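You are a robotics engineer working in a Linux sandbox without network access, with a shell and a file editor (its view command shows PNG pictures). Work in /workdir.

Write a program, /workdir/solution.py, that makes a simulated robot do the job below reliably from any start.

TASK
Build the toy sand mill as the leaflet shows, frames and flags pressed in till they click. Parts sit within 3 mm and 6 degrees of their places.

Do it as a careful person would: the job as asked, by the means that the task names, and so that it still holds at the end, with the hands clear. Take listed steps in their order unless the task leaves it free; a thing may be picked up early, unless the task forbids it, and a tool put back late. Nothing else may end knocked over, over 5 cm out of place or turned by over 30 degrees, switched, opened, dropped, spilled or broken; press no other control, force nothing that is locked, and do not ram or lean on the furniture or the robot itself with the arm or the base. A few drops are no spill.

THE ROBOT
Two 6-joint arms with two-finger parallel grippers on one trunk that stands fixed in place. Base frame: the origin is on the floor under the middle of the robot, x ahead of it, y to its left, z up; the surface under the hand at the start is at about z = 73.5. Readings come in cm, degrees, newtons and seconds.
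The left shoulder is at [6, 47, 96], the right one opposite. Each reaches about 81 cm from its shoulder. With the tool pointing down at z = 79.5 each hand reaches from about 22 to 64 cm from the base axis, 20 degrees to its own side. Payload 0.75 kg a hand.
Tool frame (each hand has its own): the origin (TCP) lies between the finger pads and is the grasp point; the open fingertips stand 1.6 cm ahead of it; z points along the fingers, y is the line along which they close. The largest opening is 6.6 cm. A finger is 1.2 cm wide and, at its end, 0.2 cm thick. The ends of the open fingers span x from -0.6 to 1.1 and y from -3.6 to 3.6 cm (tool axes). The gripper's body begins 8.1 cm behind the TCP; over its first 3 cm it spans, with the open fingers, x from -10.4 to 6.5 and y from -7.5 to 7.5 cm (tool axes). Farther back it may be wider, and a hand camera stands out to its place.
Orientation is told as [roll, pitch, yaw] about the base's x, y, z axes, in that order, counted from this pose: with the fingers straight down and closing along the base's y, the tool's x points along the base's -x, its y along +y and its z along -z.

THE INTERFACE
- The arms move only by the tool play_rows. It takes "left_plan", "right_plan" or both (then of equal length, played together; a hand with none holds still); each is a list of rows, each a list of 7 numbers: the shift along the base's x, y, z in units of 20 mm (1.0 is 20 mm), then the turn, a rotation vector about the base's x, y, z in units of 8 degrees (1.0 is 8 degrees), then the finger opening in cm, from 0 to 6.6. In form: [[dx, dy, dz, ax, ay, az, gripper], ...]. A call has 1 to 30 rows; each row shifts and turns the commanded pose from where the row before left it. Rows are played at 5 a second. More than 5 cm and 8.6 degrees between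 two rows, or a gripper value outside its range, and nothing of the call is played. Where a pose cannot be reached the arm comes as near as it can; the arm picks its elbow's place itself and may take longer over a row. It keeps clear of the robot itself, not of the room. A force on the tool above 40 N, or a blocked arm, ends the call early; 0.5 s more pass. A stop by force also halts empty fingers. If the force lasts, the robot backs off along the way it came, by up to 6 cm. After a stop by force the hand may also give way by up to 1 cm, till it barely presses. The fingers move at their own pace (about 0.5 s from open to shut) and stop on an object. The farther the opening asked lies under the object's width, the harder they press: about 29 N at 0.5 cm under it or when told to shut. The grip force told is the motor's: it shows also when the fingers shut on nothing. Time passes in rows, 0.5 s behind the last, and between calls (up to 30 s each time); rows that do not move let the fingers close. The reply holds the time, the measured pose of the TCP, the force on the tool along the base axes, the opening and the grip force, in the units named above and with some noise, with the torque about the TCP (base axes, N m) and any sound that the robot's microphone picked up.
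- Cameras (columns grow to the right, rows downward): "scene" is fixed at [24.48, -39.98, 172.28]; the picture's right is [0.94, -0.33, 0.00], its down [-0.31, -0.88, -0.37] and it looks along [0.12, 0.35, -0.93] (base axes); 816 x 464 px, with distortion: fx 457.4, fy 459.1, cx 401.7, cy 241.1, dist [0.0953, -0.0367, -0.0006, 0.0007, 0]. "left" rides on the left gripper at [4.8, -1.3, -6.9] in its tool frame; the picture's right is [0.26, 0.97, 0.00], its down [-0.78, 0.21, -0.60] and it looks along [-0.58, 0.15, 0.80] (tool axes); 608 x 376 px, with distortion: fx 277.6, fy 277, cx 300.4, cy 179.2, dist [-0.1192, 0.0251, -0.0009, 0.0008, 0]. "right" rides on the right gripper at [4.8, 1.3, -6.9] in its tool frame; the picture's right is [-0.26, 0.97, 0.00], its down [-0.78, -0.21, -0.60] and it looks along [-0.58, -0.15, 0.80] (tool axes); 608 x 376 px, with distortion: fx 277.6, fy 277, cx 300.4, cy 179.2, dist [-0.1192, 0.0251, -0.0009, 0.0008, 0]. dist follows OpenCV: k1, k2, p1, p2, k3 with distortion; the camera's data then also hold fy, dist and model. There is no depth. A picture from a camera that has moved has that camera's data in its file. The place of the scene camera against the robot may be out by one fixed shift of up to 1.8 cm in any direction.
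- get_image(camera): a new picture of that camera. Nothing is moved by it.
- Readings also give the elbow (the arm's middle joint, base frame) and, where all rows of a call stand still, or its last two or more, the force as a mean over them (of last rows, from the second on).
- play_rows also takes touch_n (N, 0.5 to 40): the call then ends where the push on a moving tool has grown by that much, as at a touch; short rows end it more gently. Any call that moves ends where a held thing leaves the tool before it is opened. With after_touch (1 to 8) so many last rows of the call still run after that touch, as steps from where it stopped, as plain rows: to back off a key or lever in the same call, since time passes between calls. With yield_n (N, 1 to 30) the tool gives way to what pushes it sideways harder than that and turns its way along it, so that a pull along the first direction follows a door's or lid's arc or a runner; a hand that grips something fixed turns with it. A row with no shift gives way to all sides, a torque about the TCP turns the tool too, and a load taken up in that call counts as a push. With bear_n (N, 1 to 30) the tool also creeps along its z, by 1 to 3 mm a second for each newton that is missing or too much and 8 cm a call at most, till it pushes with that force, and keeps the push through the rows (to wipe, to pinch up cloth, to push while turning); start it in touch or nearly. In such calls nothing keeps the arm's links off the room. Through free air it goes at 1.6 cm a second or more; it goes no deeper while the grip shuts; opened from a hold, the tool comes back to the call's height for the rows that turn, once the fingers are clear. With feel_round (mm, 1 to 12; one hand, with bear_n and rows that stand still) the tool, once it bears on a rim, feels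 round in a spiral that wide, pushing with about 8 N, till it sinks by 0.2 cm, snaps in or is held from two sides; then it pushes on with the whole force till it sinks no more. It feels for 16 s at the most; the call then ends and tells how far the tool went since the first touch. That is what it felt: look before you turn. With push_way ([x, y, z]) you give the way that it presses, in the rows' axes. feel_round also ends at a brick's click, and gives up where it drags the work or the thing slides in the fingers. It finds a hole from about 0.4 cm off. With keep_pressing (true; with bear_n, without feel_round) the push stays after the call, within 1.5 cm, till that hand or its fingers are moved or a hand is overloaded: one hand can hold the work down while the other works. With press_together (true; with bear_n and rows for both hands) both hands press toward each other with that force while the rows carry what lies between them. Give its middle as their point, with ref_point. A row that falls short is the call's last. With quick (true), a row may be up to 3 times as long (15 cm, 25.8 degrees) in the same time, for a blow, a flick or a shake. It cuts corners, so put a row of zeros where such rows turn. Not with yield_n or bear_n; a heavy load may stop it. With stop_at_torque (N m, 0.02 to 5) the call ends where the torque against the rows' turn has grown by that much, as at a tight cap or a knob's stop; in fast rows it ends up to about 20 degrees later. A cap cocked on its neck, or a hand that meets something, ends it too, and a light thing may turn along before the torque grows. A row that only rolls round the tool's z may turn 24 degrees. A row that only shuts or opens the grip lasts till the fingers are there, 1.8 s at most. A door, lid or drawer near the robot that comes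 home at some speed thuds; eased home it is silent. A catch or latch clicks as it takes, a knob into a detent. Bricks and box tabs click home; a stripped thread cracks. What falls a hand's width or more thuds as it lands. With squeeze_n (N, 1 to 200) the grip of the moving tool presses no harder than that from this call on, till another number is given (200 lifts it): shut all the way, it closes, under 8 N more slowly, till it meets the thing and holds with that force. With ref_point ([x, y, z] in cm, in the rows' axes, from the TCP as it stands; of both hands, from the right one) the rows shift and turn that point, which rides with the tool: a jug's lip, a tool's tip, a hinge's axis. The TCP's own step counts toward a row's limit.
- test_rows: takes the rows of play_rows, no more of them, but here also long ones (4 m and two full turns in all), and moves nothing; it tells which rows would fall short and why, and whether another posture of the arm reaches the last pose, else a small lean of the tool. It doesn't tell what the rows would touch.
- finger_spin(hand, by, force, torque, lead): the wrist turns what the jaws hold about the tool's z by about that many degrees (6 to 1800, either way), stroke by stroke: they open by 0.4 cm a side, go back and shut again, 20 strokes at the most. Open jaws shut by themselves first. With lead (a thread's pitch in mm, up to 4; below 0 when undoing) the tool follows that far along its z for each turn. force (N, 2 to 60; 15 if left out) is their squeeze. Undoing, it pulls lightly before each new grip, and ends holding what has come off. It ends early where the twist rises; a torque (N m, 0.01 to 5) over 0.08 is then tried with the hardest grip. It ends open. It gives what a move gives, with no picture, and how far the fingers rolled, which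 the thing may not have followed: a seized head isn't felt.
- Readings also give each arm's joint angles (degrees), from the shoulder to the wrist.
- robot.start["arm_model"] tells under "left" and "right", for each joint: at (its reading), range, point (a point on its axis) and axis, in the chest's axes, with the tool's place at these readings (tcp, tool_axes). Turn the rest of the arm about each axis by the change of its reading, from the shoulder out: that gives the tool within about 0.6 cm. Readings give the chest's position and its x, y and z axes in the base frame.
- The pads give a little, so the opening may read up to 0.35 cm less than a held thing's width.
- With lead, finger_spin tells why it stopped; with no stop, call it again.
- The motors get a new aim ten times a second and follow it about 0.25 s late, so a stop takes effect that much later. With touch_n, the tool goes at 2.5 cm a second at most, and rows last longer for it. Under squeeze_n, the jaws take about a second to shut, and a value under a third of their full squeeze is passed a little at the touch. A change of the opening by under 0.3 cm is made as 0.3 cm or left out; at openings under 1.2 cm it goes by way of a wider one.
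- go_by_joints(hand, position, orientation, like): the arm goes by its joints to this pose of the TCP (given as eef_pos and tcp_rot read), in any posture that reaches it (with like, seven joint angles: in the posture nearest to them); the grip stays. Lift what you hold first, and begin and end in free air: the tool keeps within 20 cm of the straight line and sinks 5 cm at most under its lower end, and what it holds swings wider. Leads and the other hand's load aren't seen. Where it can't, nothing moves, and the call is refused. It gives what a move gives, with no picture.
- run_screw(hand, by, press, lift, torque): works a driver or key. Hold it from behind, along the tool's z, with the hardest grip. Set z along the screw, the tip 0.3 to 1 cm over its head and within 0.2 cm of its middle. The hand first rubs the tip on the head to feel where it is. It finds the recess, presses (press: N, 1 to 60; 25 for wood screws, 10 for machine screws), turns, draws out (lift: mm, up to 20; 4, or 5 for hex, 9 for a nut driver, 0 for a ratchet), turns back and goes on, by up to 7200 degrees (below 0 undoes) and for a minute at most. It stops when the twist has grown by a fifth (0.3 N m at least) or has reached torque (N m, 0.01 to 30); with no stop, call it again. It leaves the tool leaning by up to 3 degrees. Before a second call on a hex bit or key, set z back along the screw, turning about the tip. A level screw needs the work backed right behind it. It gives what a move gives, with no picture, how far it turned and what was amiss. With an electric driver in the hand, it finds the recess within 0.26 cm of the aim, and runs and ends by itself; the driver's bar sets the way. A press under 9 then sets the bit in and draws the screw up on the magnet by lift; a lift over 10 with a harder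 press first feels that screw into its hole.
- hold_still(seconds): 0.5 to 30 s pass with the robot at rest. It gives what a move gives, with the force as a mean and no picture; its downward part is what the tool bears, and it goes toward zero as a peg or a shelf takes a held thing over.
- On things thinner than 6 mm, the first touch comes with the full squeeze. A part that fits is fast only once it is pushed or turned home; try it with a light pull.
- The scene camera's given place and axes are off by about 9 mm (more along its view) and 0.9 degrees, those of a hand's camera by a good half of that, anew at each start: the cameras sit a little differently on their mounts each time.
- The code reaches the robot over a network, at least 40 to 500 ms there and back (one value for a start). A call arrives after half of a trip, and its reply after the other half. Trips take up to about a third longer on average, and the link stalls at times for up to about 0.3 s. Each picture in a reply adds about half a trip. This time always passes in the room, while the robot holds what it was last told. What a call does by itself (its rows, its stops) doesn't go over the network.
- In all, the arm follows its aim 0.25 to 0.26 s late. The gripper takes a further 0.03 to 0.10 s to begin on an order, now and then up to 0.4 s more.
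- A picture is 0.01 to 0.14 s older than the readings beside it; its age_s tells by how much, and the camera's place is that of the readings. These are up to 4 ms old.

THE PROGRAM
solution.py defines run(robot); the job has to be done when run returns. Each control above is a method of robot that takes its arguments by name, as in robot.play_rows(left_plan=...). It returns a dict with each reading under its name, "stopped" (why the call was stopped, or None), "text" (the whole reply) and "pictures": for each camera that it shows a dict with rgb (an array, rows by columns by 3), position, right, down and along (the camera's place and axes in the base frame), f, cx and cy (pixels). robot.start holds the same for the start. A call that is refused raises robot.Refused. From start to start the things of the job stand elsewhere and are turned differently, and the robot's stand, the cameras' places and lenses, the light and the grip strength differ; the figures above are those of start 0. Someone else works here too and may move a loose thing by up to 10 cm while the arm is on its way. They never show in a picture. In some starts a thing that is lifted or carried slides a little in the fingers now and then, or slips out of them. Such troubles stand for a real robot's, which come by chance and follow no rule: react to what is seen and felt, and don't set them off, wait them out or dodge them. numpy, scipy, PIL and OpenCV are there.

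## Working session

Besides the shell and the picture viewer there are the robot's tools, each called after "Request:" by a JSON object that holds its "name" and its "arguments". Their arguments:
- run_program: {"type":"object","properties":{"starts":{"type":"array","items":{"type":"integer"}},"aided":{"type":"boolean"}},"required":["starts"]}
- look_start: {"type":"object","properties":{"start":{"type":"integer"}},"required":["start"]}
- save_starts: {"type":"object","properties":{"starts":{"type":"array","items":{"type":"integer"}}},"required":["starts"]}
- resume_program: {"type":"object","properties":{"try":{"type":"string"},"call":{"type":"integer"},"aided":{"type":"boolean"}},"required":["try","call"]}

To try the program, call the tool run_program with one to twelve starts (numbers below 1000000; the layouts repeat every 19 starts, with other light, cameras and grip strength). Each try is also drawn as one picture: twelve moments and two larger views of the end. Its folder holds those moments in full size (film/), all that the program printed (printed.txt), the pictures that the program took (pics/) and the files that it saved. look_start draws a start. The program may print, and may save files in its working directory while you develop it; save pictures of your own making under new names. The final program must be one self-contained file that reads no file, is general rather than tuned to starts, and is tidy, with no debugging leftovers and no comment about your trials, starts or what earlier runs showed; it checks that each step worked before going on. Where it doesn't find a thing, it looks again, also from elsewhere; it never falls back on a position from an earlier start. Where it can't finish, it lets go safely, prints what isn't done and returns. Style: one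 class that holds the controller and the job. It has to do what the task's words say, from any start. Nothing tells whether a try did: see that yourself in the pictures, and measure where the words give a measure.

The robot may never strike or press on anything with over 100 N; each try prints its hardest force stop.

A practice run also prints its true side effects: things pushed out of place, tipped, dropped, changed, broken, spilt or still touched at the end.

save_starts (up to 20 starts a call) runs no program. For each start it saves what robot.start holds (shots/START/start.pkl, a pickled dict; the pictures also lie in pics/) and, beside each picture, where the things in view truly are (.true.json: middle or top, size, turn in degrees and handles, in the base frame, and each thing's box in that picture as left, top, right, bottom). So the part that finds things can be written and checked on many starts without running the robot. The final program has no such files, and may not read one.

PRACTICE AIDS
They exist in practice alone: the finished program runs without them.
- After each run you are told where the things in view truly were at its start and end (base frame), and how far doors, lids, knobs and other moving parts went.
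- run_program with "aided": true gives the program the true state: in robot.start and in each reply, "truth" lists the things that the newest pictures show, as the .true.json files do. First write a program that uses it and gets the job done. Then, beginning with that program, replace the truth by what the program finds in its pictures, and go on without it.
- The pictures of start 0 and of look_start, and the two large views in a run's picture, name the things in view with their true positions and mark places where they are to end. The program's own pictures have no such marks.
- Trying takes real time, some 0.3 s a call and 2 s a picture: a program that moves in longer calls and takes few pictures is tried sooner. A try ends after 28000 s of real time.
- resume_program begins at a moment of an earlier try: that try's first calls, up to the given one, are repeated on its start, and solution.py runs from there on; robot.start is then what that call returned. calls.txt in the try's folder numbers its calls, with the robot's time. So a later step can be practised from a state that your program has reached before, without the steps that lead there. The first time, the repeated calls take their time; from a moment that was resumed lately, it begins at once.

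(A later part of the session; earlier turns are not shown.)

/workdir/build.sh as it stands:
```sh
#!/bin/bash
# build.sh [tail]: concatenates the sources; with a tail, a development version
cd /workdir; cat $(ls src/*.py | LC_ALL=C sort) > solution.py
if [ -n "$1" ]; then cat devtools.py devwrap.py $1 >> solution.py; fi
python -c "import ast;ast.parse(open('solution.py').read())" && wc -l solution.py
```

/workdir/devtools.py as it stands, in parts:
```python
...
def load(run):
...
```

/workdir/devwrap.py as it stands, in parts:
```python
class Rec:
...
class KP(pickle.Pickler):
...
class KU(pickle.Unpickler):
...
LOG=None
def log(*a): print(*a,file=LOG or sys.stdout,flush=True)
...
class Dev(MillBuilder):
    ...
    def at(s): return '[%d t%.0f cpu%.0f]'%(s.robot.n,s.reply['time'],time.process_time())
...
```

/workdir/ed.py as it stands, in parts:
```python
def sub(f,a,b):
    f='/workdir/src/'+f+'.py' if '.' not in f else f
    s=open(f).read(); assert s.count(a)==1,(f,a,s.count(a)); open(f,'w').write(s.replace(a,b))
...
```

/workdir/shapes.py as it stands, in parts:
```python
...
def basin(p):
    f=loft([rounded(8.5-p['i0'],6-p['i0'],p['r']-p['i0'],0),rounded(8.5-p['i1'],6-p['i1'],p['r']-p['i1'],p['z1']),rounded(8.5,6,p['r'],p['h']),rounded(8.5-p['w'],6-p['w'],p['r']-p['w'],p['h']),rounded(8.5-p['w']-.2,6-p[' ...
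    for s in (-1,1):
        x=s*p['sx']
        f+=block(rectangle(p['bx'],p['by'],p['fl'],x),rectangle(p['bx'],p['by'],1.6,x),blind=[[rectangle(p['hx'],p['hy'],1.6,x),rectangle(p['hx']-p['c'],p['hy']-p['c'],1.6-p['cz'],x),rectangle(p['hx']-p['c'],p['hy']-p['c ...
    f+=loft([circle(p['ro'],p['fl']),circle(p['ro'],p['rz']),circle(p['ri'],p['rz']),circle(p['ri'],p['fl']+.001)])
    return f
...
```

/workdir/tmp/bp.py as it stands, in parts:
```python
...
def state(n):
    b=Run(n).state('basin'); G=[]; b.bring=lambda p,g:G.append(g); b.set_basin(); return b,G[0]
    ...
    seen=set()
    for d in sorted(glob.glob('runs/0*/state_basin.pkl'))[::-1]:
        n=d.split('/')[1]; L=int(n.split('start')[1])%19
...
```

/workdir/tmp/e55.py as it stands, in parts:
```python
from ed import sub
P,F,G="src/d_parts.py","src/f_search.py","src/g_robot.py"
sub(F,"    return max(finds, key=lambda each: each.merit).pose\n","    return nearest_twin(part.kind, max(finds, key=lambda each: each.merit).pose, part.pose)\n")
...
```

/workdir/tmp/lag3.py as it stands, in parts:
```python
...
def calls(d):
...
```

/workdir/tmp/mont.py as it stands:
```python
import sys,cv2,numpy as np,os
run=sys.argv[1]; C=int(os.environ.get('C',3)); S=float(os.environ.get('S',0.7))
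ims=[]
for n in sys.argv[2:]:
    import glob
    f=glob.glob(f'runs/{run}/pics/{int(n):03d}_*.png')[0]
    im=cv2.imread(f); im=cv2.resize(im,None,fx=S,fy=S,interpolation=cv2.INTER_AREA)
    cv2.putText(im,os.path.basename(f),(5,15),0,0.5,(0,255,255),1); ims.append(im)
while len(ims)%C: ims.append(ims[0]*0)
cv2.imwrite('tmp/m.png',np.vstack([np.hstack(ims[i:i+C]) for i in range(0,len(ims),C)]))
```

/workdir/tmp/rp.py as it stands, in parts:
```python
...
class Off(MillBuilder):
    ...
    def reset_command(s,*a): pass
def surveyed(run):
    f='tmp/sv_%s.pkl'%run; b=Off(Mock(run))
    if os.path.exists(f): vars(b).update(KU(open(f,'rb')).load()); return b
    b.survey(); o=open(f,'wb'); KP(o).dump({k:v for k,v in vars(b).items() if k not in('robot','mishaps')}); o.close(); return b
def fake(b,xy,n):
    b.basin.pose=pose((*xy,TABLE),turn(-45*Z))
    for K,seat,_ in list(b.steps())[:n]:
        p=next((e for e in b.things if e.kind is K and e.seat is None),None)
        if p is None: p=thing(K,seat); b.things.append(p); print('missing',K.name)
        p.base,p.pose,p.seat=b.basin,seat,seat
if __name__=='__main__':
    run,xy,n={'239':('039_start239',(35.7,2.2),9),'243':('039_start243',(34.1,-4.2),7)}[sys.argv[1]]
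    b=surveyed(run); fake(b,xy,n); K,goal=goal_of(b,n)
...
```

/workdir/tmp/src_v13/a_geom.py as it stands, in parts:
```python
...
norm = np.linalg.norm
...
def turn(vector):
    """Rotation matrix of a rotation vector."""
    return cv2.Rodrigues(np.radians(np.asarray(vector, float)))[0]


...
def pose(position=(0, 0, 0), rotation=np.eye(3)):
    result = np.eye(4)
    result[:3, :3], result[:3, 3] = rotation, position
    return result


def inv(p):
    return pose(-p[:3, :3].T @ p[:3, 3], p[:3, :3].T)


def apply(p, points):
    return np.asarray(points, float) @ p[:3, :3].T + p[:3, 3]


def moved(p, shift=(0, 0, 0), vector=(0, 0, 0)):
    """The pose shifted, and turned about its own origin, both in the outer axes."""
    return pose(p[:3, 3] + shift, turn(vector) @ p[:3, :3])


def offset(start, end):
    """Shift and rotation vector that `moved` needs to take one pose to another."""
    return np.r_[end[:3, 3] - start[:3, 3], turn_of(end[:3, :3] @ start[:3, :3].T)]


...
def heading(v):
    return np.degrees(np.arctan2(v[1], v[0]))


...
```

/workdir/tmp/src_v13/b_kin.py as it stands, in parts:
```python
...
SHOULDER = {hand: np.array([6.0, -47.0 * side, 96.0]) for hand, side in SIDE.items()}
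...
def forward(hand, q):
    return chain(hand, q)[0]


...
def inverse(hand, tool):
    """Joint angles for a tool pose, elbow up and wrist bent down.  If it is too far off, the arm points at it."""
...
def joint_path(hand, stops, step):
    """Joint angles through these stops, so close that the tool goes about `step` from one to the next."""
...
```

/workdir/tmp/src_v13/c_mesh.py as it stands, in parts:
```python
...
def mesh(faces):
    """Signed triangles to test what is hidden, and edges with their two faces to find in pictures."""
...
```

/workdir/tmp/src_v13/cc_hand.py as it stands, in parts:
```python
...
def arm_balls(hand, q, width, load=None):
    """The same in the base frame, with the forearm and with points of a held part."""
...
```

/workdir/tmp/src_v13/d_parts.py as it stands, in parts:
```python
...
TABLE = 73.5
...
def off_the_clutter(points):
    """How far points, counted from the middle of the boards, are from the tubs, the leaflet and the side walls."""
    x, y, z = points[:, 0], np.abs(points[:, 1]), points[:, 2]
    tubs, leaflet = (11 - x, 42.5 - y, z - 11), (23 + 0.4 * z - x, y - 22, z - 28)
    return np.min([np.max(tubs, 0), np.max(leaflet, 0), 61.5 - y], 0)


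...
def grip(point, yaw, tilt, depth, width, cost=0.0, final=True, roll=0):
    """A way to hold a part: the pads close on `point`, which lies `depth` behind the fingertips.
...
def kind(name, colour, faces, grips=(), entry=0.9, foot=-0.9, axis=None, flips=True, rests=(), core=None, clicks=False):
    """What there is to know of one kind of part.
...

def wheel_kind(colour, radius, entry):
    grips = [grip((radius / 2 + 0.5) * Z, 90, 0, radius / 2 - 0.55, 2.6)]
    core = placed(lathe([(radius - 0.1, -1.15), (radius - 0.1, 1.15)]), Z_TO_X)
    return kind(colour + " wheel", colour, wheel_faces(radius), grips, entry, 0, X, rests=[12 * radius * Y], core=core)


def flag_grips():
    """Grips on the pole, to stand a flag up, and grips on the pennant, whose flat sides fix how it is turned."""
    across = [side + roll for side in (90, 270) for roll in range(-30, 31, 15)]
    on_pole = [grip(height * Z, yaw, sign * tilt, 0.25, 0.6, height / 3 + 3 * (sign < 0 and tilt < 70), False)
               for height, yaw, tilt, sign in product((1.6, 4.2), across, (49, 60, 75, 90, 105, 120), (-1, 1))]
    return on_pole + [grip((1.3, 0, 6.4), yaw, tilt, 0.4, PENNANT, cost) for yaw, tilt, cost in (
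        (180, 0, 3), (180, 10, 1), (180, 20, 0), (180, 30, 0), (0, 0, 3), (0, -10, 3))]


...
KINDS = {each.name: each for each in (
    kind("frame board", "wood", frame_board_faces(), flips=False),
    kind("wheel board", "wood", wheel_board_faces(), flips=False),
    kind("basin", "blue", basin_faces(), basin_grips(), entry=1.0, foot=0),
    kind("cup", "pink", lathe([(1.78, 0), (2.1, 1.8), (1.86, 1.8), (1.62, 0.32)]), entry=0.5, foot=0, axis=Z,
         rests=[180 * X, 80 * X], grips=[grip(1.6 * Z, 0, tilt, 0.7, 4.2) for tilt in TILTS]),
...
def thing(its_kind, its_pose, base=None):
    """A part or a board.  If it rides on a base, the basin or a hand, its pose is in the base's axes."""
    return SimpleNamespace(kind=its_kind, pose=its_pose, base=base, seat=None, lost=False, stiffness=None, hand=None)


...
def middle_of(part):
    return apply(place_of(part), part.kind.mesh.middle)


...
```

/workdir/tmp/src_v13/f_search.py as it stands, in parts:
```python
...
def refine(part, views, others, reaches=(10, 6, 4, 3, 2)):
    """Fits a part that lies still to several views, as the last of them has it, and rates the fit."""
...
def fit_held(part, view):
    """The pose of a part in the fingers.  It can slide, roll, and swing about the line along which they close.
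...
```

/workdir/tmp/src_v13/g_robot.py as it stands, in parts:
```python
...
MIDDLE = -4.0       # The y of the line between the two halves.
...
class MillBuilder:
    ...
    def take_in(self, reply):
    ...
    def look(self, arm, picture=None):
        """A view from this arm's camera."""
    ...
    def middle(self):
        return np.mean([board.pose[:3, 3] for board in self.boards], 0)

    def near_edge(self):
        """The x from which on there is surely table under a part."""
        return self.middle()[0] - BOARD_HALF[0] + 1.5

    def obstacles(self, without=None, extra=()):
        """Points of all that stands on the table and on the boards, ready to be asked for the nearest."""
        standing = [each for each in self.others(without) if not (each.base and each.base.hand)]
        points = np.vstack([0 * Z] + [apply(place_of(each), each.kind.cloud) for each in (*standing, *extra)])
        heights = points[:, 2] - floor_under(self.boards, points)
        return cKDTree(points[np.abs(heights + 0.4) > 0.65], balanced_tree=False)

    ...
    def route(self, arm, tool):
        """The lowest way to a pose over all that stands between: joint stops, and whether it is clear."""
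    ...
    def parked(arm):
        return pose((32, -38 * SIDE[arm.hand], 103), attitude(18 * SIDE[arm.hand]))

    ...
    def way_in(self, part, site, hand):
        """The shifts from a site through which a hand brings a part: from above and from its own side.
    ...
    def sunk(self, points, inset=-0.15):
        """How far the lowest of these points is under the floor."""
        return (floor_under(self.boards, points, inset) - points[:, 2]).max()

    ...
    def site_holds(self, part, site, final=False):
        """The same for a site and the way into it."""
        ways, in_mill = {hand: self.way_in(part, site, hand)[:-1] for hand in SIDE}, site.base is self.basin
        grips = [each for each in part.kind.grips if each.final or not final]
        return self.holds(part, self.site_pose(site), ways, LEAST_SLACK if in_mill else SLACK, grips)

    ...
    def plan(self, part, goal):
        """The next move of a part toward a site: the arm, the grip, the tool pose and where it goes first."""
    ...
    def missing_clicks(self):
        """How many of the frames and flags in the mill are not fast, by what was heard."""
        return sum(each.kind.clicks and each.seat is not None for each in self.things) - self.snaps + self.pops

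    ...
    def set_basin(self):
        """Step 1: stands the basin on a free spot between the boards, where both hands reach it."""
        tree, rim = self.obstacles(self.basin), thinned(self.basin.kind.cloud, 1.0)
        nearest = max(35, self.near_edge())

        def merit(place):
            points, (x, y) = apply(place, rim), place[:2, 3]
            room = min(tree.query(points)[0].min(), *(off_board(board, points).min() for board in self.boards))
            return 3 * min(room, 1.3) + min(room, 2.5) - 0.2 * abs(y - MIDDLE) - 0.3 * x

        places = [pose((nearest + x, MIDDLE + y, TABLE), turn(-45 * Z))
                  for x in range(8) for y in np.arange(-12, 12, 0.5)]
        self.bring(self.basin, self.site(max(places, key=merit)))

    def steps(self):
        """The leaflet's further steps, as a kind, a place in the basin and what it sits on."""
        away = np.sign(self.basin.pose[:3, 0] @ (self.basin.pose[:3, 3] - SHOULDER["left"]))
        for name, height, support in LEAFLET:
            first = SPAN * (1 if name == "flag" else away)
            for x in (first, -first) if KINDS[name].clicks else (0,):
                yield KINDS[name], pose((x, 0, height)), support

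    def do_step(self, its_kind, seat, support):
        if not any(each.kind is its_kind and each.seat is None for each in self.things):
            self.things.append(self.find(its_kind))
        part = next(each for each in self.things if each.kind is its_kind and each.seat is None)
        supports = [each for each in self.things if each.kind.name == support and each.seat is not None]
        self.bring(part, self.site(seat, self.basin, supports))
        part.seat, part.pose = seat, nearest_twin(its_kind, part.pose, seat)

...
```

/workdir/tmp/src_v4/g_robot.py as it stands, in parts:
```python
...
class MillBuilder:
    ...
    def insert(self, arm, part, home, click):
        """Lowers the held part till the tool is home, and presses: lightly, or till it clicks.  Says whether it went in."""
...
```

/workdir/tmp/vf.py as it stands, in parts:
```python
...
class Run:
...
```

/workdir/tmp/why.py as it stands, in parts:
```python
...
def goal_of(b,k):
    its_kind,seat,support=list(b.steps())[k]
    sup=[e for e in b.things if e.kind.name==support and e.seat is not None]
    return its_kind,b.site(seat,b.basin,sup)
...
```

```bash
cd /workdir && cat > tmp/rp2.py <<'EOF'
from rp import *
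b=surveyed('039_start239'); fake(b,(36,2.5),9); part=next(t for t in b.things if t.kind.name=='flag')
for xy in ((36,2.5),(37,3),(34,2),(35,-4)):
  for yaw in (-50,-45,-42,-39):
    b.basin.pose=pose((*xy,TABLE),turn(yaw*Z)); o=[]
    for k in (9,10):
        K,goal=goal_of(b,k); h=b.site_holds(part,goal,True)
        o.append(' '.join('%s%d:%.0f'%(k[0][0],[id(g) for g in K.grips[-6:]].index(k[1]),v.cost) for k,v in h.items()))
    print(xy,yaw,' | '.join(o))
EOF
PYTHONPATH=tmp python tmp/rp2.py; L=$(ls runs/039_start239/pics | grep png | tail -30 | head -6 | cut -c1-3); echo $L; C=3 S=0.75 python tmp/mont.py 039_start239 $L; awk '{if(NR>1 && $2-p>4 && $1>385) print $0, $2-p; p=$2}' runs/039_start239/calls.txt | head -30
```

```text
430 431 439 440 448 449
408 556.1 s play_rows 20.7
412 564.6 s play_rows 5.7
414 589.1 s play_rows 24.4
420 620.1 s play_rows 25
426 649.2 s play_rows 22.4
431 658.4 s play_rows 5.5
433 681.5 s play_rows 23.1
439 713.7 s play_rows 26.5
445 742.5 s play_rows 22
449 751.1 s play_rows 5.8
451 776.4 s play_rows 25.3
457 806.4 s play_rows 24.5Traceback (most recent call last):
  File "/workdir/tmp/rp2.py", line 1, in <module>
    from rp import *
  File "/workdir/tmp/rp.py", line 2, in <module>
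    from why import *
  File "/workdir/tmp/why.py", line 2, in <module>
    from vf import *
  File "/workdir/tmp/vf.py", line 2, in <module>
    from dev import *
  File "/workdir/dev.py", line 2, in <module>
    for _f in sorted(glob.glob('/workdir/src/*.py')): exec(compile(open(_f).read(),_f,'exec'))
                                                      ~~~~^^^^^^^^^^^^^^^^^^^^^^^^^^^^^^^^^^^^
  File "/workdir/src/a_geom.py", line 13, in <module>
    import cv2
ModuleNotFoundError: No module named 'cv2'
```

View /workdir/tmp/m.png

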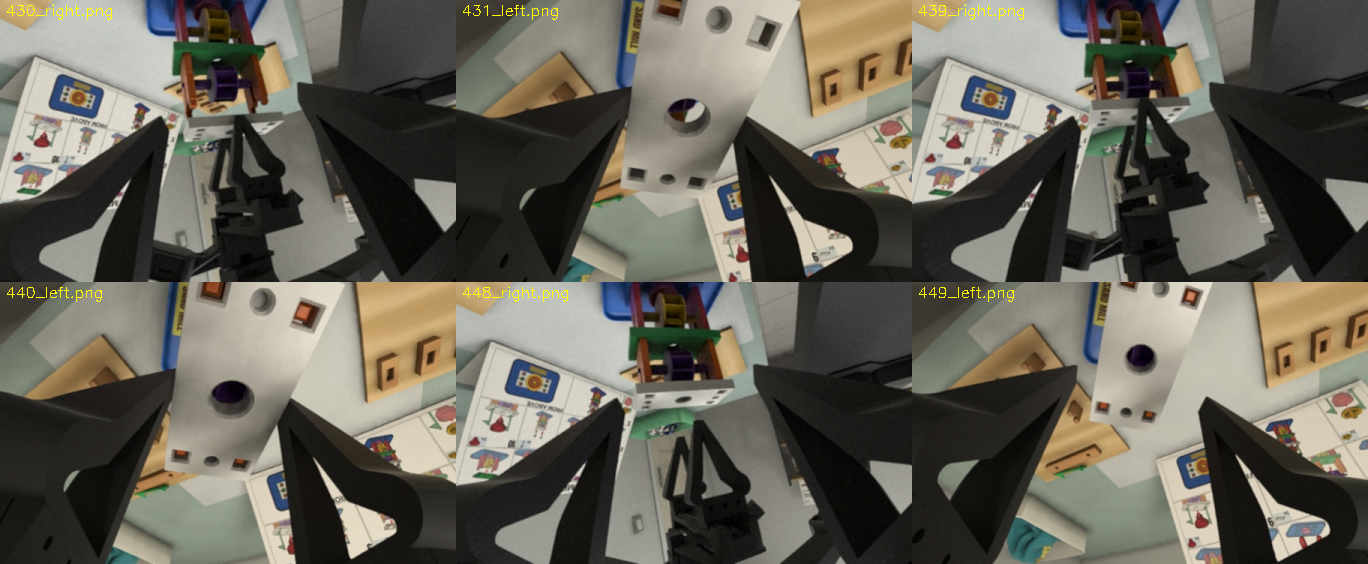

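```bash
cd /workdir && python tmp/rp2.py
```

```text
(36, 2.5) -50 r2:3 r3:3 r5:9 | l4:2 l5:4 r3:4
(36, 2.5) -45 r3:6 | l4:2 l5:4
(36, 2.5) -42  | l0:7 l1:6 l4:2 l5:4
(36, 2.5) -39  | l0:5 l1:4 l4:2 l5:4
(37, 3) -50 r3:4 | l4:2 l5:5
(37, 3) -45  | l4:2 l5:5
(37, 3) -42  | l0:7 l1:7 l4:2 l5:5
(37, 3) -39  | l0:5 l1:5 l4:2 l5:4
(34, 2) -50 r0:5 r1:2 r2:2 r3:2 r4:5 r5:4 | l4:2 l5:3 r2:3 r3:2
(34, 2) -45 r0:7 r1:4 r2:2 r3:2 r4:6 r5:5 | l0:7 l1:7 l4:2 l5:3 r2:4 r3:3
(34, 2) -42 r0:10 r1:5 r2:3 r3:3 r4:10 r5:6 | l0:5 l1:5 l4:2 l5:3 r2:6 r3:3
(34, 2) -39 r2:7 r3:5 | l0:4 l1:4 l4:2 l5:3 r2:9 r3:4
(35, -4) -50 r0:3 r1:2 r2:1 r3:2 r4:3 r5:3 | r0:3 r1:2 r2:1 r3:2 r4:3 r5:3
(35, -4) -45 r0:3 r1:2 r2:2 r3:2 r4:3 r5:3 | r0:3 r1:2 r2:1 r3:2 r4:3 r5:3
(35, -4) -42 r0:3 r1:2 r2:2 r3:2 r4:3 r5:3 | r0:3 r1:2 r2:1 r3:2 r4:3 r5:3
(35, -4) -39 r0:3 r1:2 r2:2 r3:2 r4:3 r5:3 | r0:3 r1:2 r2:1 r3:2 r4:3 r5:3
```

```bash
cd /workdir && cat > tmp/e56.py <<'EOF'
import sys; sys.path.insert(0,'.')
from ed import sub
P,F,G="src/d_parts.py","src/f_search.py","src/g_robot.py"
sub(P,'''def wheel_kind(colour, radius, entry):
    grips = [grip((radius / 2 + 0.5) * Z, 90, 0, radius / 2 - 0.55, 2.6)]
''','''def wheel_kind(colour, radius, entry):
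    """A wheel is held by its flat sides.  One that leans too steeply for that is first moved by its hub."""
    grips = [grip((radius / 2 + 0.5) * Z, 90, 0, radius / 2 - 0.55, 2.6)]
    grips += [grip(2.8 * X, 180 * (tilt > 0), tilt, 0.45, 1.3, 4, False) for tilt in (-70, -50, -30, 30, 50, 70)]
''')
sub(P,"(180, 0, 3), (180, 10, 1), (180, 20, 0), (180, 30, 0), (0, 0, 3), (0, -10, 3))]","(180, 0, 3), (180, 10, 1), (180, 20, 0), (180, 30, 0), (180, 42, 6), (0, 0, 3), (0, -10, 3))]")
sub(G,'''        """Step 1: stands the basin on a free spot between the boards, where both hands reach it."""
''','''        """Step 1: stands the basin on a free spot between the boards, where both hands reach it.

        The farther left that is, the more its flag side is turned to the right arm, which has to reach the top.
        """
''')
sub(G,'''            return 3 * min(room, 1.3) + min(room, 2.5) - 0.2 * abs(y - MIDDLE) - 0.3 * x
''','''            return 3 * min(room, 1.6) + min(room, 2.5) - 0.2 * abs(y - MIDDLE) - max(y - MIDDLE - 2, 0) - 0.3 * x
''')
sub(G,"TABLE), turn(-45 * Z))\n                  for x in range(8)","TABLE), turn(-np.clip(45 + y, 45, 55) * Z))\n                  for x in range(8)")
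EOF
python tmp/e56.py; cat > tmp/rp2.py <<'EOF'
from rp import *
seen=set()
for d in sorted(glob.glob('runs/0*/state_basin.pkl'))[::-1]:
    n=d.split('/')[1]; L=int(n.split('start')[1])%19
    if L in seen or int(n[:3])<25: continue
    seen.add(L); b=Run(n).state('basin'); G=[]; b.bring=lambda p,g:G.append(g); b.set_basin(); home=G[0].pose; b.bad_poses=[]
    fake(b,(0,0),9); part=next(t for t in b.things if t.kind.name=='flag'); o=[]
    for dr,dy in ((0,0),(1,3),(2,3),(3,3),(2,6)):
        b.basin.pose=pose(home[:3,3]+dr*np.array([.55,.83,0]),turn(dy*Z)@home[:3,:3]); c=[]
        for k in (9,10):
            K,goal=goal_of(b,k); h=b.site_holds(part,goal,True)
            c.append(min([(v.cost,[id(g) for g in K.grips[-7:]].index(k[1])) for k,v in h.items() if k[0]=='right'],default=(99,9)))
        o.append('%.0f(g%d)'%max(c))
    print(L,home[:2,3].round(1),round(heading(home[:,0])),*o,flush=True)
EOF
(python tmp/rp2.py > tmp/o1.txt 2>&1 & python tmp/rp.py 243 > tmp/o2.txt 2>&1; wait); cat tmp/o1.txt; sed 's/np.float64//g; s/  */ /g' tmp/o2.txt | cut -c1-170 | tail -15; cat mkres.sh; grep -n -B1 -A4 go_by runs/039_start243/calls.txt | tail -12
```

```text
8 [35.8 -4. ] -45 2(g2) 2(g2) 2(g2) 3(g2) 3(g2)
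2 [35.  -5.5] -45 2(g2) 2(g2) 2(g2) 2(g2) 2(g2)
18 [35. -4.] -45 2(g2) 2(g2) 2(g2) 2(g2) 2(g2)
17 [35.  0.] -49 2(g3) 2(g3) 4(g3) 7(g4) 6(g3)
6 [35. -4.] -45 2(g2) 2(g2) 2(g2) 2(g2) 2(g2)
16 [35. -4.] -45 2(g2) 2(g2) 2(g2) 2(g2) 2(g2)
15 [35. -4.] -45 2(g2) 2(g2) 2(g2) 2(g2) 2(g2)
14 [35. -4.] -45 2(g2) 2(g2) 2(g2) 2(g2) 2(g2)
13 [35.  0.] -49 2(g3) 2(g3) 4(g3) 7(g4) 6(g3)
12 [35.  -3.5] -46 2(g2) 2(g2) 2(g2) 3(g2) 2(g2)
11 [35.   0.5] -50 2(g3) 3(g3) 5(g3) 8(g4) 8(g4)
10 [35.  -0.5] -48 2(g2) 2(g3) 3(g3) 7(g4) 5(g3)
7 [ 35. -10.] -45 2(g2) 2(g2) 2(g2) 2(g2) 2(g2)
5 [35.  -9.5] -45 2(g2) 2(g2) 2(g2) 2(g2) 2(g2)
4 [35.  -4.5] -45 2(g2) 2(g2) 2(g2) 2(g2) 2(g2)
3 [35.  0.] -49 2(g3) 2(g3) 4(g3) 7(g4) 6(g3)
missing red frame
1 [37.5 -5. ] -45 2(g2) 2(g2) 3(g2) 6(g3) 4(g1)
9 [35.  -5.5] -45 2(g2) 2(g2) 2(g2) 2(g2) 2(g2)
0 [35. -5.] -45 2(g2) 2(g2) 2(g2) 2(g2) 2(g2)
again [ 40.11 -15.54 76.98] [ 40.11 -15.54 76.98] [-33.8 36.2 89.8] axis [-0.08 0.71 -0.7 ]
 1.2 -0.2 6 [('r', '[ 40.6 -17. 80.1] yaw86 tilt-15 roll11', (3.2)), ('r', '[ 40.3 -17.5 80.3] yaw-83 tilt14 roll0', (3.3))]
 0.7 -0.4 6 [('r', '[ 40.6 -17. 80.1] yaw86 tilt-15 roll11', (3.7)), ('r', '[ 40.3 -17.5 80.3] yaw-83 tilt14 roll0', (4.3))]
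 0.7 -1.0 6 [('r', '[ 40.6 -17. 80.1] yaw86 tilt-15 roll11', (3.7)), ('r', '[ 40.3 -17.5 80.3] yaw-83 tilt14 roll0', (4.3))]
 plan [ 40.3 -17.5 80.3] yaw-83 tilt14 roll0 1.3 [ 43.11 -51. 75.81] [ 0. 0. 90.] 1.1
again [ 40.04 -15.62 76.92] [ 40.04 -15.62 76.92] [-32.8 35.7 90.5] axis [-0.09 0.72 -0.68]
 1.2 -0.2 6 [('r', '[ 40.3 -17.7 80.2] yaw-83 tilt13 roll0', (3.3)), ('r', '[ 40.4 -18.1 80.1] yaw-83 tilt-7 roll0', (3.5))]
 0.7 -0.4 6 [('r', '[ 40.3 -17.5 80.2] yaw97 tilt7 roll-0', (3.9)), ('r', '[ 40.3 -17.7 80.2] yaw-83 tilt13 roll0', (4.3))]
 0.7 -1.0 6 [('r', '[ 40.3 -17.5 80.2] yaw97 tilt7 roll-0', (3.9)), ('r', '[ 40.3 -17.7 80.2] yaw-83 tilt13 roll0', (4.3))]
 plan [ 40.3 -17.7 80.2] yaw-83 tilt13 roll0 1.3 [ 43.11 -51. 75.81] [ 0. 0. 90.] 1.3
again [ 40.01 -15.56 77.04] [ 40.01 -15.56 77.04] [-34.7 36.9 89.2] axis [-0.08 0.7 -0.71]
 1.2 -0.2 6 [('r', '[ 40.5 -16.9 80.2] yaw86 tilt-16 roll11', (3.3)), ('r', '[ 40.2 -17.5 80.4] yaw-84 tilt15 roll0', (3.3))]
 0.7 -0.4 6 [('r', '[ 40.5 -16.9 80.2] yaw86 tilt-16 roll11', (3.7)), ('r', '[ 40.5 -17.3 80.3] yaw86 tilt4 roll11', (4.3))]
 0.7 -1.0 6 [('r', '[ 40.5 -16.9 80.2] yaw86 tilt-16 roll11', (3.7)), ('r', '[ 40.5 -17.3 80.3] yaw86 tilt4 roll11', (4.3))]
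 plan [ 40.2 -17.5 80.4] yaw-84 tilt15 roll0 1.3 [ 43.11 -51. 75.81] [ 0. 0. 90.] 1.1
#!/bin/bash
# mkres.sh RUN STEP : development build that goes on from a saved step
cd /workdir; cat > tmp/t_res.py <<F

def run(robot):
    global LOG
    cv2.setNumThreads(1); b=Dev.__new__(Dev); LOG=open('log.txt','w')
    vars(b).update(KU(io.BytesIO(bytes.fromhex('$(python - <<G
import sys; sys.path.insert(0,'tmp')
from vf import *
s=Run('$1').state('${TAG:-step$2}'); d={k:v for k,v in vars(s).items() if k not in('mishaps','reply','trace')}
f=io.BytesIO(); KP(f).dump(d); print(f.getvalue().hex())
G
)'))).load())
    b.robot=Rec(robot); b.mishaps=(RuntimeError,robot.Refused); DEV.b=b; DEV.f=open('fits.pkl','wb'); b.notes=[]
    b.snaps=b.pops=0; b.snaps=b.missing_clicks(); b.take_in(robot.start)
    for t in b.things:
        if t.kind.name=='flag' and t.pose[2,2]<.7: t.pose=squared(t.pose,Z)
    try:
        for step in list(b.steps())[$2:${3:-99}]: b.do_step(*step)
    except Exception: log(traceback.format_exc()); print('FAILED at step',b.k,traceback.format_exc().split('\n')[-2])
    log('END',b.at()); print(b.at(),'; '.join(b.notes)[:600])
F
./build.sh tmp/t_res.py; grep "^STEP $2 " runs/$1/log.txt
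334-334 457.8 s play_rows
335-335 457.9 s get_image
--
352-352 486.4 s play_rows
353:353 487.1 s go_by_joints
354-354 487.2 s get_image
355-355 489.8 s play_rows
356-356 489.9 s get_image
357-357 495.1 s play_rows
--
384-384 537.7 s play_rows
385:385 538.4 s go_by_joints
```

```bash
cd /workdir && cat > tmp/mk243.py <<'EOF'
from rp import *
b=surveyed('039_start243'); fake(b,(34.8,-4.1),7); b.k=7
p=next(t for t in b.things if t.kind.name=='purple wheel'); p.lost=True; p.pose=moved(p.pose,np.array([-3.,5,0]))
o=open('runs/039_start243/state_step7.pkl','wb'); KP(o).dump({k:v for k,v in vars(b).items() if k not in('robot','mishaps','reply')}); o.close()
EOF
python tmp/mk243.py; cat > tmp/t_res.py <<F

def run(robot):
    global LOG
    cv2.setNumThreads(1); b=Dev.__new__(Dev); LOG=open('log.txt','w')
    vars(b).update(KU(io.BytesIO(bytes.fromhex('$(python -c "print(open('runs/039_start243/state_step7.pkl','rb').read().hex())")'))).load())
    b.robot=Rec(robot); b.mishaps=(RuntimeError,robot.Refused); DEV.b=b; DEV.f=open('fits.pkl','wb'); b.notes=[]
    b.snaps=b.pops=0; b.snaps=b.missing_clicks(); b.take_in(robot.start)
    for a in b.arms.values(): b.reset_command(a)
    try:
        for step in list(b.steps())[7:8]: b.do_step(*step)
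    except Exception: log(traceback.format_exc()); print('FAILED at step',b.k,traceback.format_exc().split('\n')[-2])
    log('END',b.at()); print(b.at(),'; '.join(b.notes)[:600])
F
./build.sh tmp/t_res.py
```

```text
2230 solution.py
```

Request:
{"name": "resume_program", "arguments": {"try": "039_start243", "call": 385, "aided": true}}

```text
start 243: the program ran to its end; ended at 650 s after 84 calls; force stops 0; side effects: none; picture: runs/041_start243/film.png
truly, at the start (base frame, cm): blue mill basin middle [44.9, -0.9, 74.3], turned 116.0 degrees; pink catch cup middle [38.5, 14.5, 75.3], turned -88.0 degrees; large yellow wheel middle [34.6, -22.7, 78.1], turned -90.0 degrees; green mill deck middle [39.3, 34.7, 75.0], turned -65.0 degrees; small purple wheel middle [44.1, -22.7, 77.4], turned -90.0 degrees; white mill deck middle [54.3, 39.9, 74.1], turned -5.0 degrees; red mill funnel middle [35.5, -34.5, 77.2], turned -90.0 degrees; yellow mill sieve middle [36.5, -44.0, 74.8], turned -40.0 degrees; tall red frame middle [53.0, 32.2, 79.6], turned -90.0 degrees; tall red frame middle [53.0, 20.6, 79.6], turned -90.0 degrees; short orange frame middle [53.0, 26.4, 78.5], turned -90.0 degrees; short orange frame middle [53.0, 14.8, 78.5], turned -90.0 degrees; green flag middle [62.9, -25.0, 73.9], turned 33.0 degrees; green flag middle [45.3, -35.2, 74.8], turned -112.0 degrees; frame board middle [44.0, 23.5, 74.5], turned -90.0 degrees; wheel board middle [44.0, -27.5, 76.0], turned -90.0 degrees
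truly, at the end (base frame, cm): blue mill basin middle [34.1, -4.2, 74.3], turned -46.0 degrees; large yellow wheel middle [34.0, -4.1, 79.3], turned -46.0 degrees; green mill deck middle [34.1, -4.1, 83.7], turned -47.0 degrees; small purple wheel middle [34.0, -4.0, 87.2], turned 133.0 degrees; white mill deck middle [54.3, 39.9, 74.1], turned -5.0 degrees; red mill funnel middle [35.5, -34.5, 77.2], turned -90.0 degrees; yellow mill sieve middle [36.5, -44.0, 74.8], turned -40.0 degrees; tall red frame middle [37.0, -7.2, 79.1], turned -46.0 degrees; tall red frame middle [31.1, -1.1, 79.1], turned -46.0 degrees; short orange frame middle [36.9, -7.2, 87.2], turned -47.0 degrees; short orange frame middle [31.2, -1.1, 87.2], turned -47.0 degrees; green flag middle [62.9, -25.0, 73.9], turned 33.0 degrees; green flag middle [45.3, -35.2, 74.8], turned -112.0 degrees; wheel board middle [44.0, -27.5, 76.0], turned -90.0 degrees; frame board middle [44.0, 23.5, 74.5], turned -90.0 degrees; sand mill leaflet middle [76.7, -5.1, 86.8], turned -96.0 degrees
[84 t650 cpu12]
```

```bash
cd /workdir; grep -E 'plan|picked|placed|MISHAP' runs/041_start243/log.txt | sed 's/  */ /g' | cut -c1-170
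cat > tmp/fz.py <<'EOF'
from rp import *
rng=np.random.default_rng(int(sys.argv[1])); runs={}
for d in sorted(glob.glob('runs/0*/state_basin.pkl')):
    n=d.split('/')[1]
    if int(n[:3])>=25: runs[int(n.split('start')[1])%19]=n
t0=time.time(); N={}
while time.time()-t0<float(sys.argv[2]):
    L=rng.integers(19); b=Run(runs[L]).state('basin'); G=[]; b.bring=lambda p,g:G.append(g); b.set_basin(); home=G[0].pose
    for k in (0,4,8,9,11,12):
        b=Run(runs[L]).state('basin'); fake(b,(0,0),k); b.basin.pose=home; K,goal=goal_of(b,k); b.bad_poses=[pose()]*4
        P=[t for t in b.things if t.kind is K and t.seat is None]
        if not P: continue
        part=P[rng.integers(len(P))]; p0=part.pose; tree=b.obstacles(part)
        for _ in range(50):
            p=moved(p0,turn(rng.uniform(0,360)*Z)@X*rng.uniform(5,10)); pts=apply(p,K.cloud); p=moved(p,b.sunk(pts,0)*Z); pts=apply(p,K.cloud)
            if tree.query(pts)[0].min()>.5 and off_the_clutter(pts-b.middle()).min()>-1 and pts[:,0].min()>b.near_edge()-4: break
        else: continue
        part.pose=p; n=N.setdefault(K.name,[0,0]); n[1]+=1
        try: b.plan(part,goal)
        except RuntimeError: n[0]+=1; print('X',L,K.name,middle_of(part).round(),'reach',round(min(norm((middle_of(part)-s)[:2]) for s in SHOULDER.values())),'clutter',off_the_clutter(pts-b.middle()).min().round(),'near',tree.query(pts)[0].min().round(1),flush=True)
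print(N)
EOF
python tmp/fz.py 1 240 > tmp/o1.txt 2>&1 &
cat > tmp/bd.py <<'EOF'
from rp import *
b=surveyed('039_start238'); K=KINDS['wheel board']; F=b.robot.files
for k,f in enumerate(F):
    if 'right' not in f or k<12: continue
    j=json.load(open(f[:-3]+'json')); c=np.array(j['position']); a=np.array(j['along']); hit=c+a*(74-c[2])/a[2]
    if hit[1]>-12: continue
    b.robot.k=k; v=b.look(b.arms['right']); o=[]
    for by in ((0,0,0),(-.5,2.6,0)):
        t=thing(K,moved(b.boards[1].pose,np.array(by,float))); refine(t,[v],[],(6,4,3,2)); o.append(t)
    t=max(o,key=lambda t:t.score); print(f[-13:-10],t.pose[1,3].round(1),'%.2f'%t.score,end=' | ')
EOF
python tmp/bd.py; wait; echo; cat tmp/o1.txt
```

```text
 plan [8 t548 cpu5] purple wheel [ 40.1 -15.52 76.96] right [ 40.3 -17.5 80.2] yaw-83 tilt14 roll0 w 1.3 via [ 43.11 -51. 75.81] [ 0. 0. 90.]
 picked [22 t570 cpu7] w 1.16 [ 0.22 -0.03 0.13 -1.14 12.01 1.97]
 placed [43 t599 cpu7] purple wheel [0.32 0.05] [ 43.05 -50.96 76.12] [ -0.3 0.2 -90. ] TRUE [11.95 -4.03 9.4 ] y-38 t45 basin [34.1, -4.2, 74.3] -46.0
 plan [43 t599 cpu7] purple wheel [ 43.05 -50.96 76.12] right [ 43.4 -51. 78.8] yaw-0 tilt0 roll-0 w 2.6 direct
 picked [57 t617 cpu8] w 2.67 [-0.09 -0.01 0.26 -2.13 0. -0.5 ]
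 placed [84 t650 cpu12] purple wheel [0.11 1.23] [-0.1 0.08 13.74] [14.7 0.9 0.3] TRUE [-0.21 0.07 13.7 ] y179 t11 basin [34.1, -4.2, 74.3] -46.0
186 -22.9 0.64 | 188 -22.9 0.96 | 197 -22.9 0.97 | 351 -23.0 0.78 | 354 -23.0 0.85 | 362 -23.0 0.82 | 436 -23.0 0.95 | 438 -23.4 0.92 | 447 -23.1 0.94 | 449 -23.0 0.54 | 451 -22.9 0.41 | 465 -23.1 0.71 | 467 -23.1 0.95 | 469 -23.0 0.96 | 478 -23.0 0.96 | 507 -23.0 0.63 | 509 -22.9 0.97 | 518 -22.9 0.91 | 539 -20.1 0.95 | 541 -20.2 0.57 | 547 -20.4 0.87 | 551 -20.2 0.92 | 571 -20.2 0.86 | 574 -20.2 0.79 | 586 -20.2 0.93 | 589 -20.4 0.97 | 591 -20.3 0.98 | 600 -20.3 0.95 | 632 -20.3 0.75 | 634 -20.3 0.78 | 636 -20.3 0.85 | 646 -20.3 0.67 | 684 -20.2 1.00 | 687 -20.7 0.76 | 696 -19.9 0.95 | 
missing red frame
missing red frame
missing red frame
missing red frame
missing red frame
X 9 white deck [49. 43. 75.] reach 43 clutter 2.0 near 9.1
missing red frame
missing red frame
missing red frame
missing red frame
missing red frame
{'cup': [0, 17], 'green deck': [0, 17], 'white deck': [1, 17], 'flag': [0, 17], 'funnel': [0, 17], 'sieve': [0, 17]}
```

```bash
cd /workdir && L=$(ls runs/039_start238/pics | grep png | cut -c1-3 | awk '$1>=507 && $1<=551'); echo $L; C=3 S=0.7 python tmp/mont.py 039_start238 $(echo $L | cut -d' ' -f1-9); for n in $L; do f=$(ls runs/039_start238/pics/${n}_*.json); echo $n $(python -c "import json;j=json.load(open('$f'));print(j['position'],j['along'])"); done
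```

```text
507 509 518 539 541 547 549 551
507 [33.37, -36.86, 94.3] [0.1065, 0.6275, -0.7713]
509 [32.89, -28.87, 88.3] [-0.1187, 0.4597, -0.8801]
518 [33.56, -28.87, 86.2] [-0.1224, 0.461, -0.879]
539 [26.96, -13.59, 93.71] [0.4934, -0.2754, -0.825]
541 [37.38, -19.53, 88.66] [-0.1802, 0.0237, -0.9834]
547 [21.8, -26.15, 104.01] [0.5081, 0.3369, -0.7926]
549 [38.04, -32.74, 103.73] [-0.0979, 0.6308, -0.7698]
551 [25.67, -13.89, 94.7] [0.4935, -0.2749, -0.8251]
```

View /workdir/tmp/m.png

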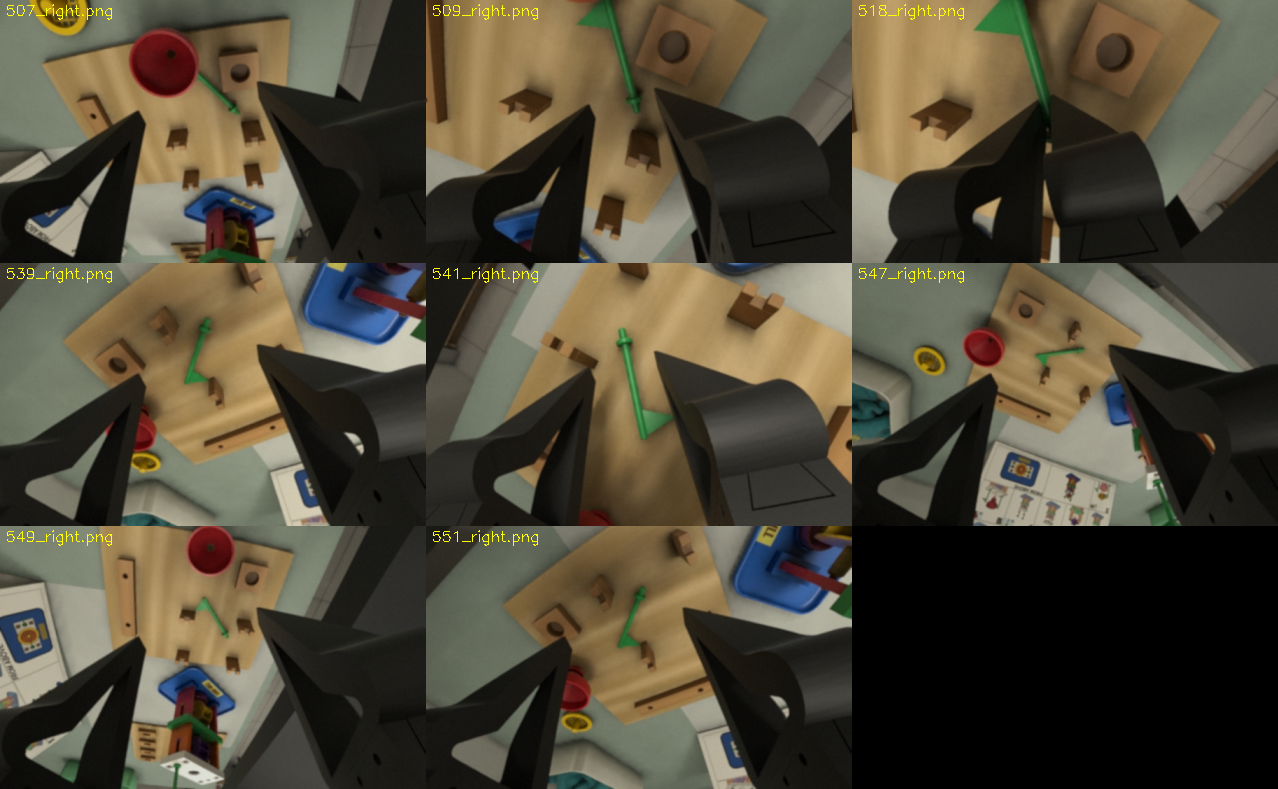

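```bash
cd /workdir; cat > tmp/bd2.py <<'EOF'
from rp import *
b=surveyed('039_start238'); fake(b,(34.6,1.6),9); F=b.robot.files; arm=b.arms['right']
fl=sorted([t for t in b.things if t.kind.name=='flag'],key=lambda t:-t.pose[0,3]); seat=list(b.steps())[9][1]
fl[0].base,fl[0].pose,fl[0].seat=b.basin,seat,seat; part=fl[1]; K,goal=goal_of(b,10)
def at(n):
    b.robot.k=[i for i,f in enumerate(F) if '/%d_'%n in f][0]; return b.look(arm)
L=b.arms['left']; L.q=inverse('left',b.parked(L)); L.pose=b.parked(L)
_,hold,tool,site=b.plan(part,goal); print('plan',ts(tool),'site',ps(site.pose),apply(site.pose,K.mesh.middle),'board',ps(b.boards[1].pose))
arm.width=.5; arm.opening=0; arm.hold=hold; v=at(518); print('lifted',ts(arm.pose))
part.base=arm; part.pose=inv(hold.tool); part.pose=fit_held(part,v); print('held',offset(inv(hold.tool),part.pose))
way=b.way_in(part,site,'right'); T=lambda s: moved(site.pose,s)@inv(part.pose); tree=b.obstacles()
stops,clear=b.route(arm,T(way[0])); print('clear',clear,len(stops)); pts=apply(part.pose,K.cloud)
for q in joint_path('right',[arm.q]+stops,2.2)+[inverse('right',T(s)) for s in (*way[1:],0*Z)]:
    B=arm_balls('right',q,.5); d=tree.query(B[:,:3])[0]-B[:,3]; t=forward('right',q); e=tree.query(apply(t,pts))[0]
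    print(ts(t),'hand %.1f'%d.min(),B[d.argmin(),:3].round(),'flag %.1f'%e.min(),apply(t,pts)[e.argmin()].round())
EOF
python tmp/bd2.py | sed 's/  */ /g'; python - <<'EOF'
import glob
P=sorted(glob.glob('/workdir/runs/039_start238/pics/*.png'))[3:]; C=open('/workdir/runs/039_start238/calls.txt').read().split('\n')
G=[i for i,l in enumerate(C) if 'get_image' in l]; a=[i for i,f in enumerate(P) if '/518_' in f][0]
print(' | '.join(C[G[a]:G[a+1]+1]).replace(' s play_rows',''))
EOF
```

```text
plan [ 32.3 -26.2 76.3] yaw126 tilt-11 roll0 site [ 31.98 -16.33 75.03] [86.8 35.9 34.7] [ 35. -18. 74.92] board [ 39.32 -23.05 73.5 ] [ 0. 0. -0.4]
lifted [ 33. -25.7 78.8] yaw126 tilt-11 roll0
held [-0.03 -0.01 -0.27 -5.36 -0.66 -1.97]
clear False 1
[ 33.1 -24. 78.8] yaw128 tilt-12 roll-1 hand 1.3 [ 32. -24. 79.] flag 0.7 [ 32. -23. 78.]
[ 33. -22.3 78.9] yaw130 tilt-12 roll-3 hand 0.7 [ 32. -22. 79.] flag 0.9 [ 32. -22. 78.]
[ 32.9 -20.6 79. ] yaw132 tilt-13 roll-4 hand 1.2 [ 32. -21. 79.] flag 0.1 [ 38. -23. 78.]
[ 32.6 -18.8 79.1] yaw134 tilt-14 roll-6 hand 2.2 [ 32. -20. 80.] flag 0.4 [ 38. -22. 78.]
[ 32.6 -18.3 77.8] yaw134 tilt-14 roll-6 hand 2.1 [ 32. -20. 80.] flag 0.6 [ 38. -22. 77.]
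[ 32.7 -17.7 77.3] yaw134 tilt-14 roll-6 hand 1.6 [ 32. -16. 80.] flag 0.6 [ 38. -22. 76.]
[ 32.7 -17.2 76. ] yaw134 tilt-14 roll-6 hand 0.7 [ 32. -15. 79.] flag 0.9 [ 37. -21. 75.]
474 679.7 s get_image | 475 683.6 | 476 685.3 | 477 686.8 | 478 687.8 | 479 688.9 | 480 690.1 | 481 691.4 | 482 692.5 | 483 693.8 | 484 695.1 | 485 696.4 | 486 697.6 | 487 698.8 | 488 699.8 | 489 700.9 | 490 702.2 | 491 705.3 | 492 713.2 | 493 714.0 s go_by_joints | 494 714.2 s get_image
```

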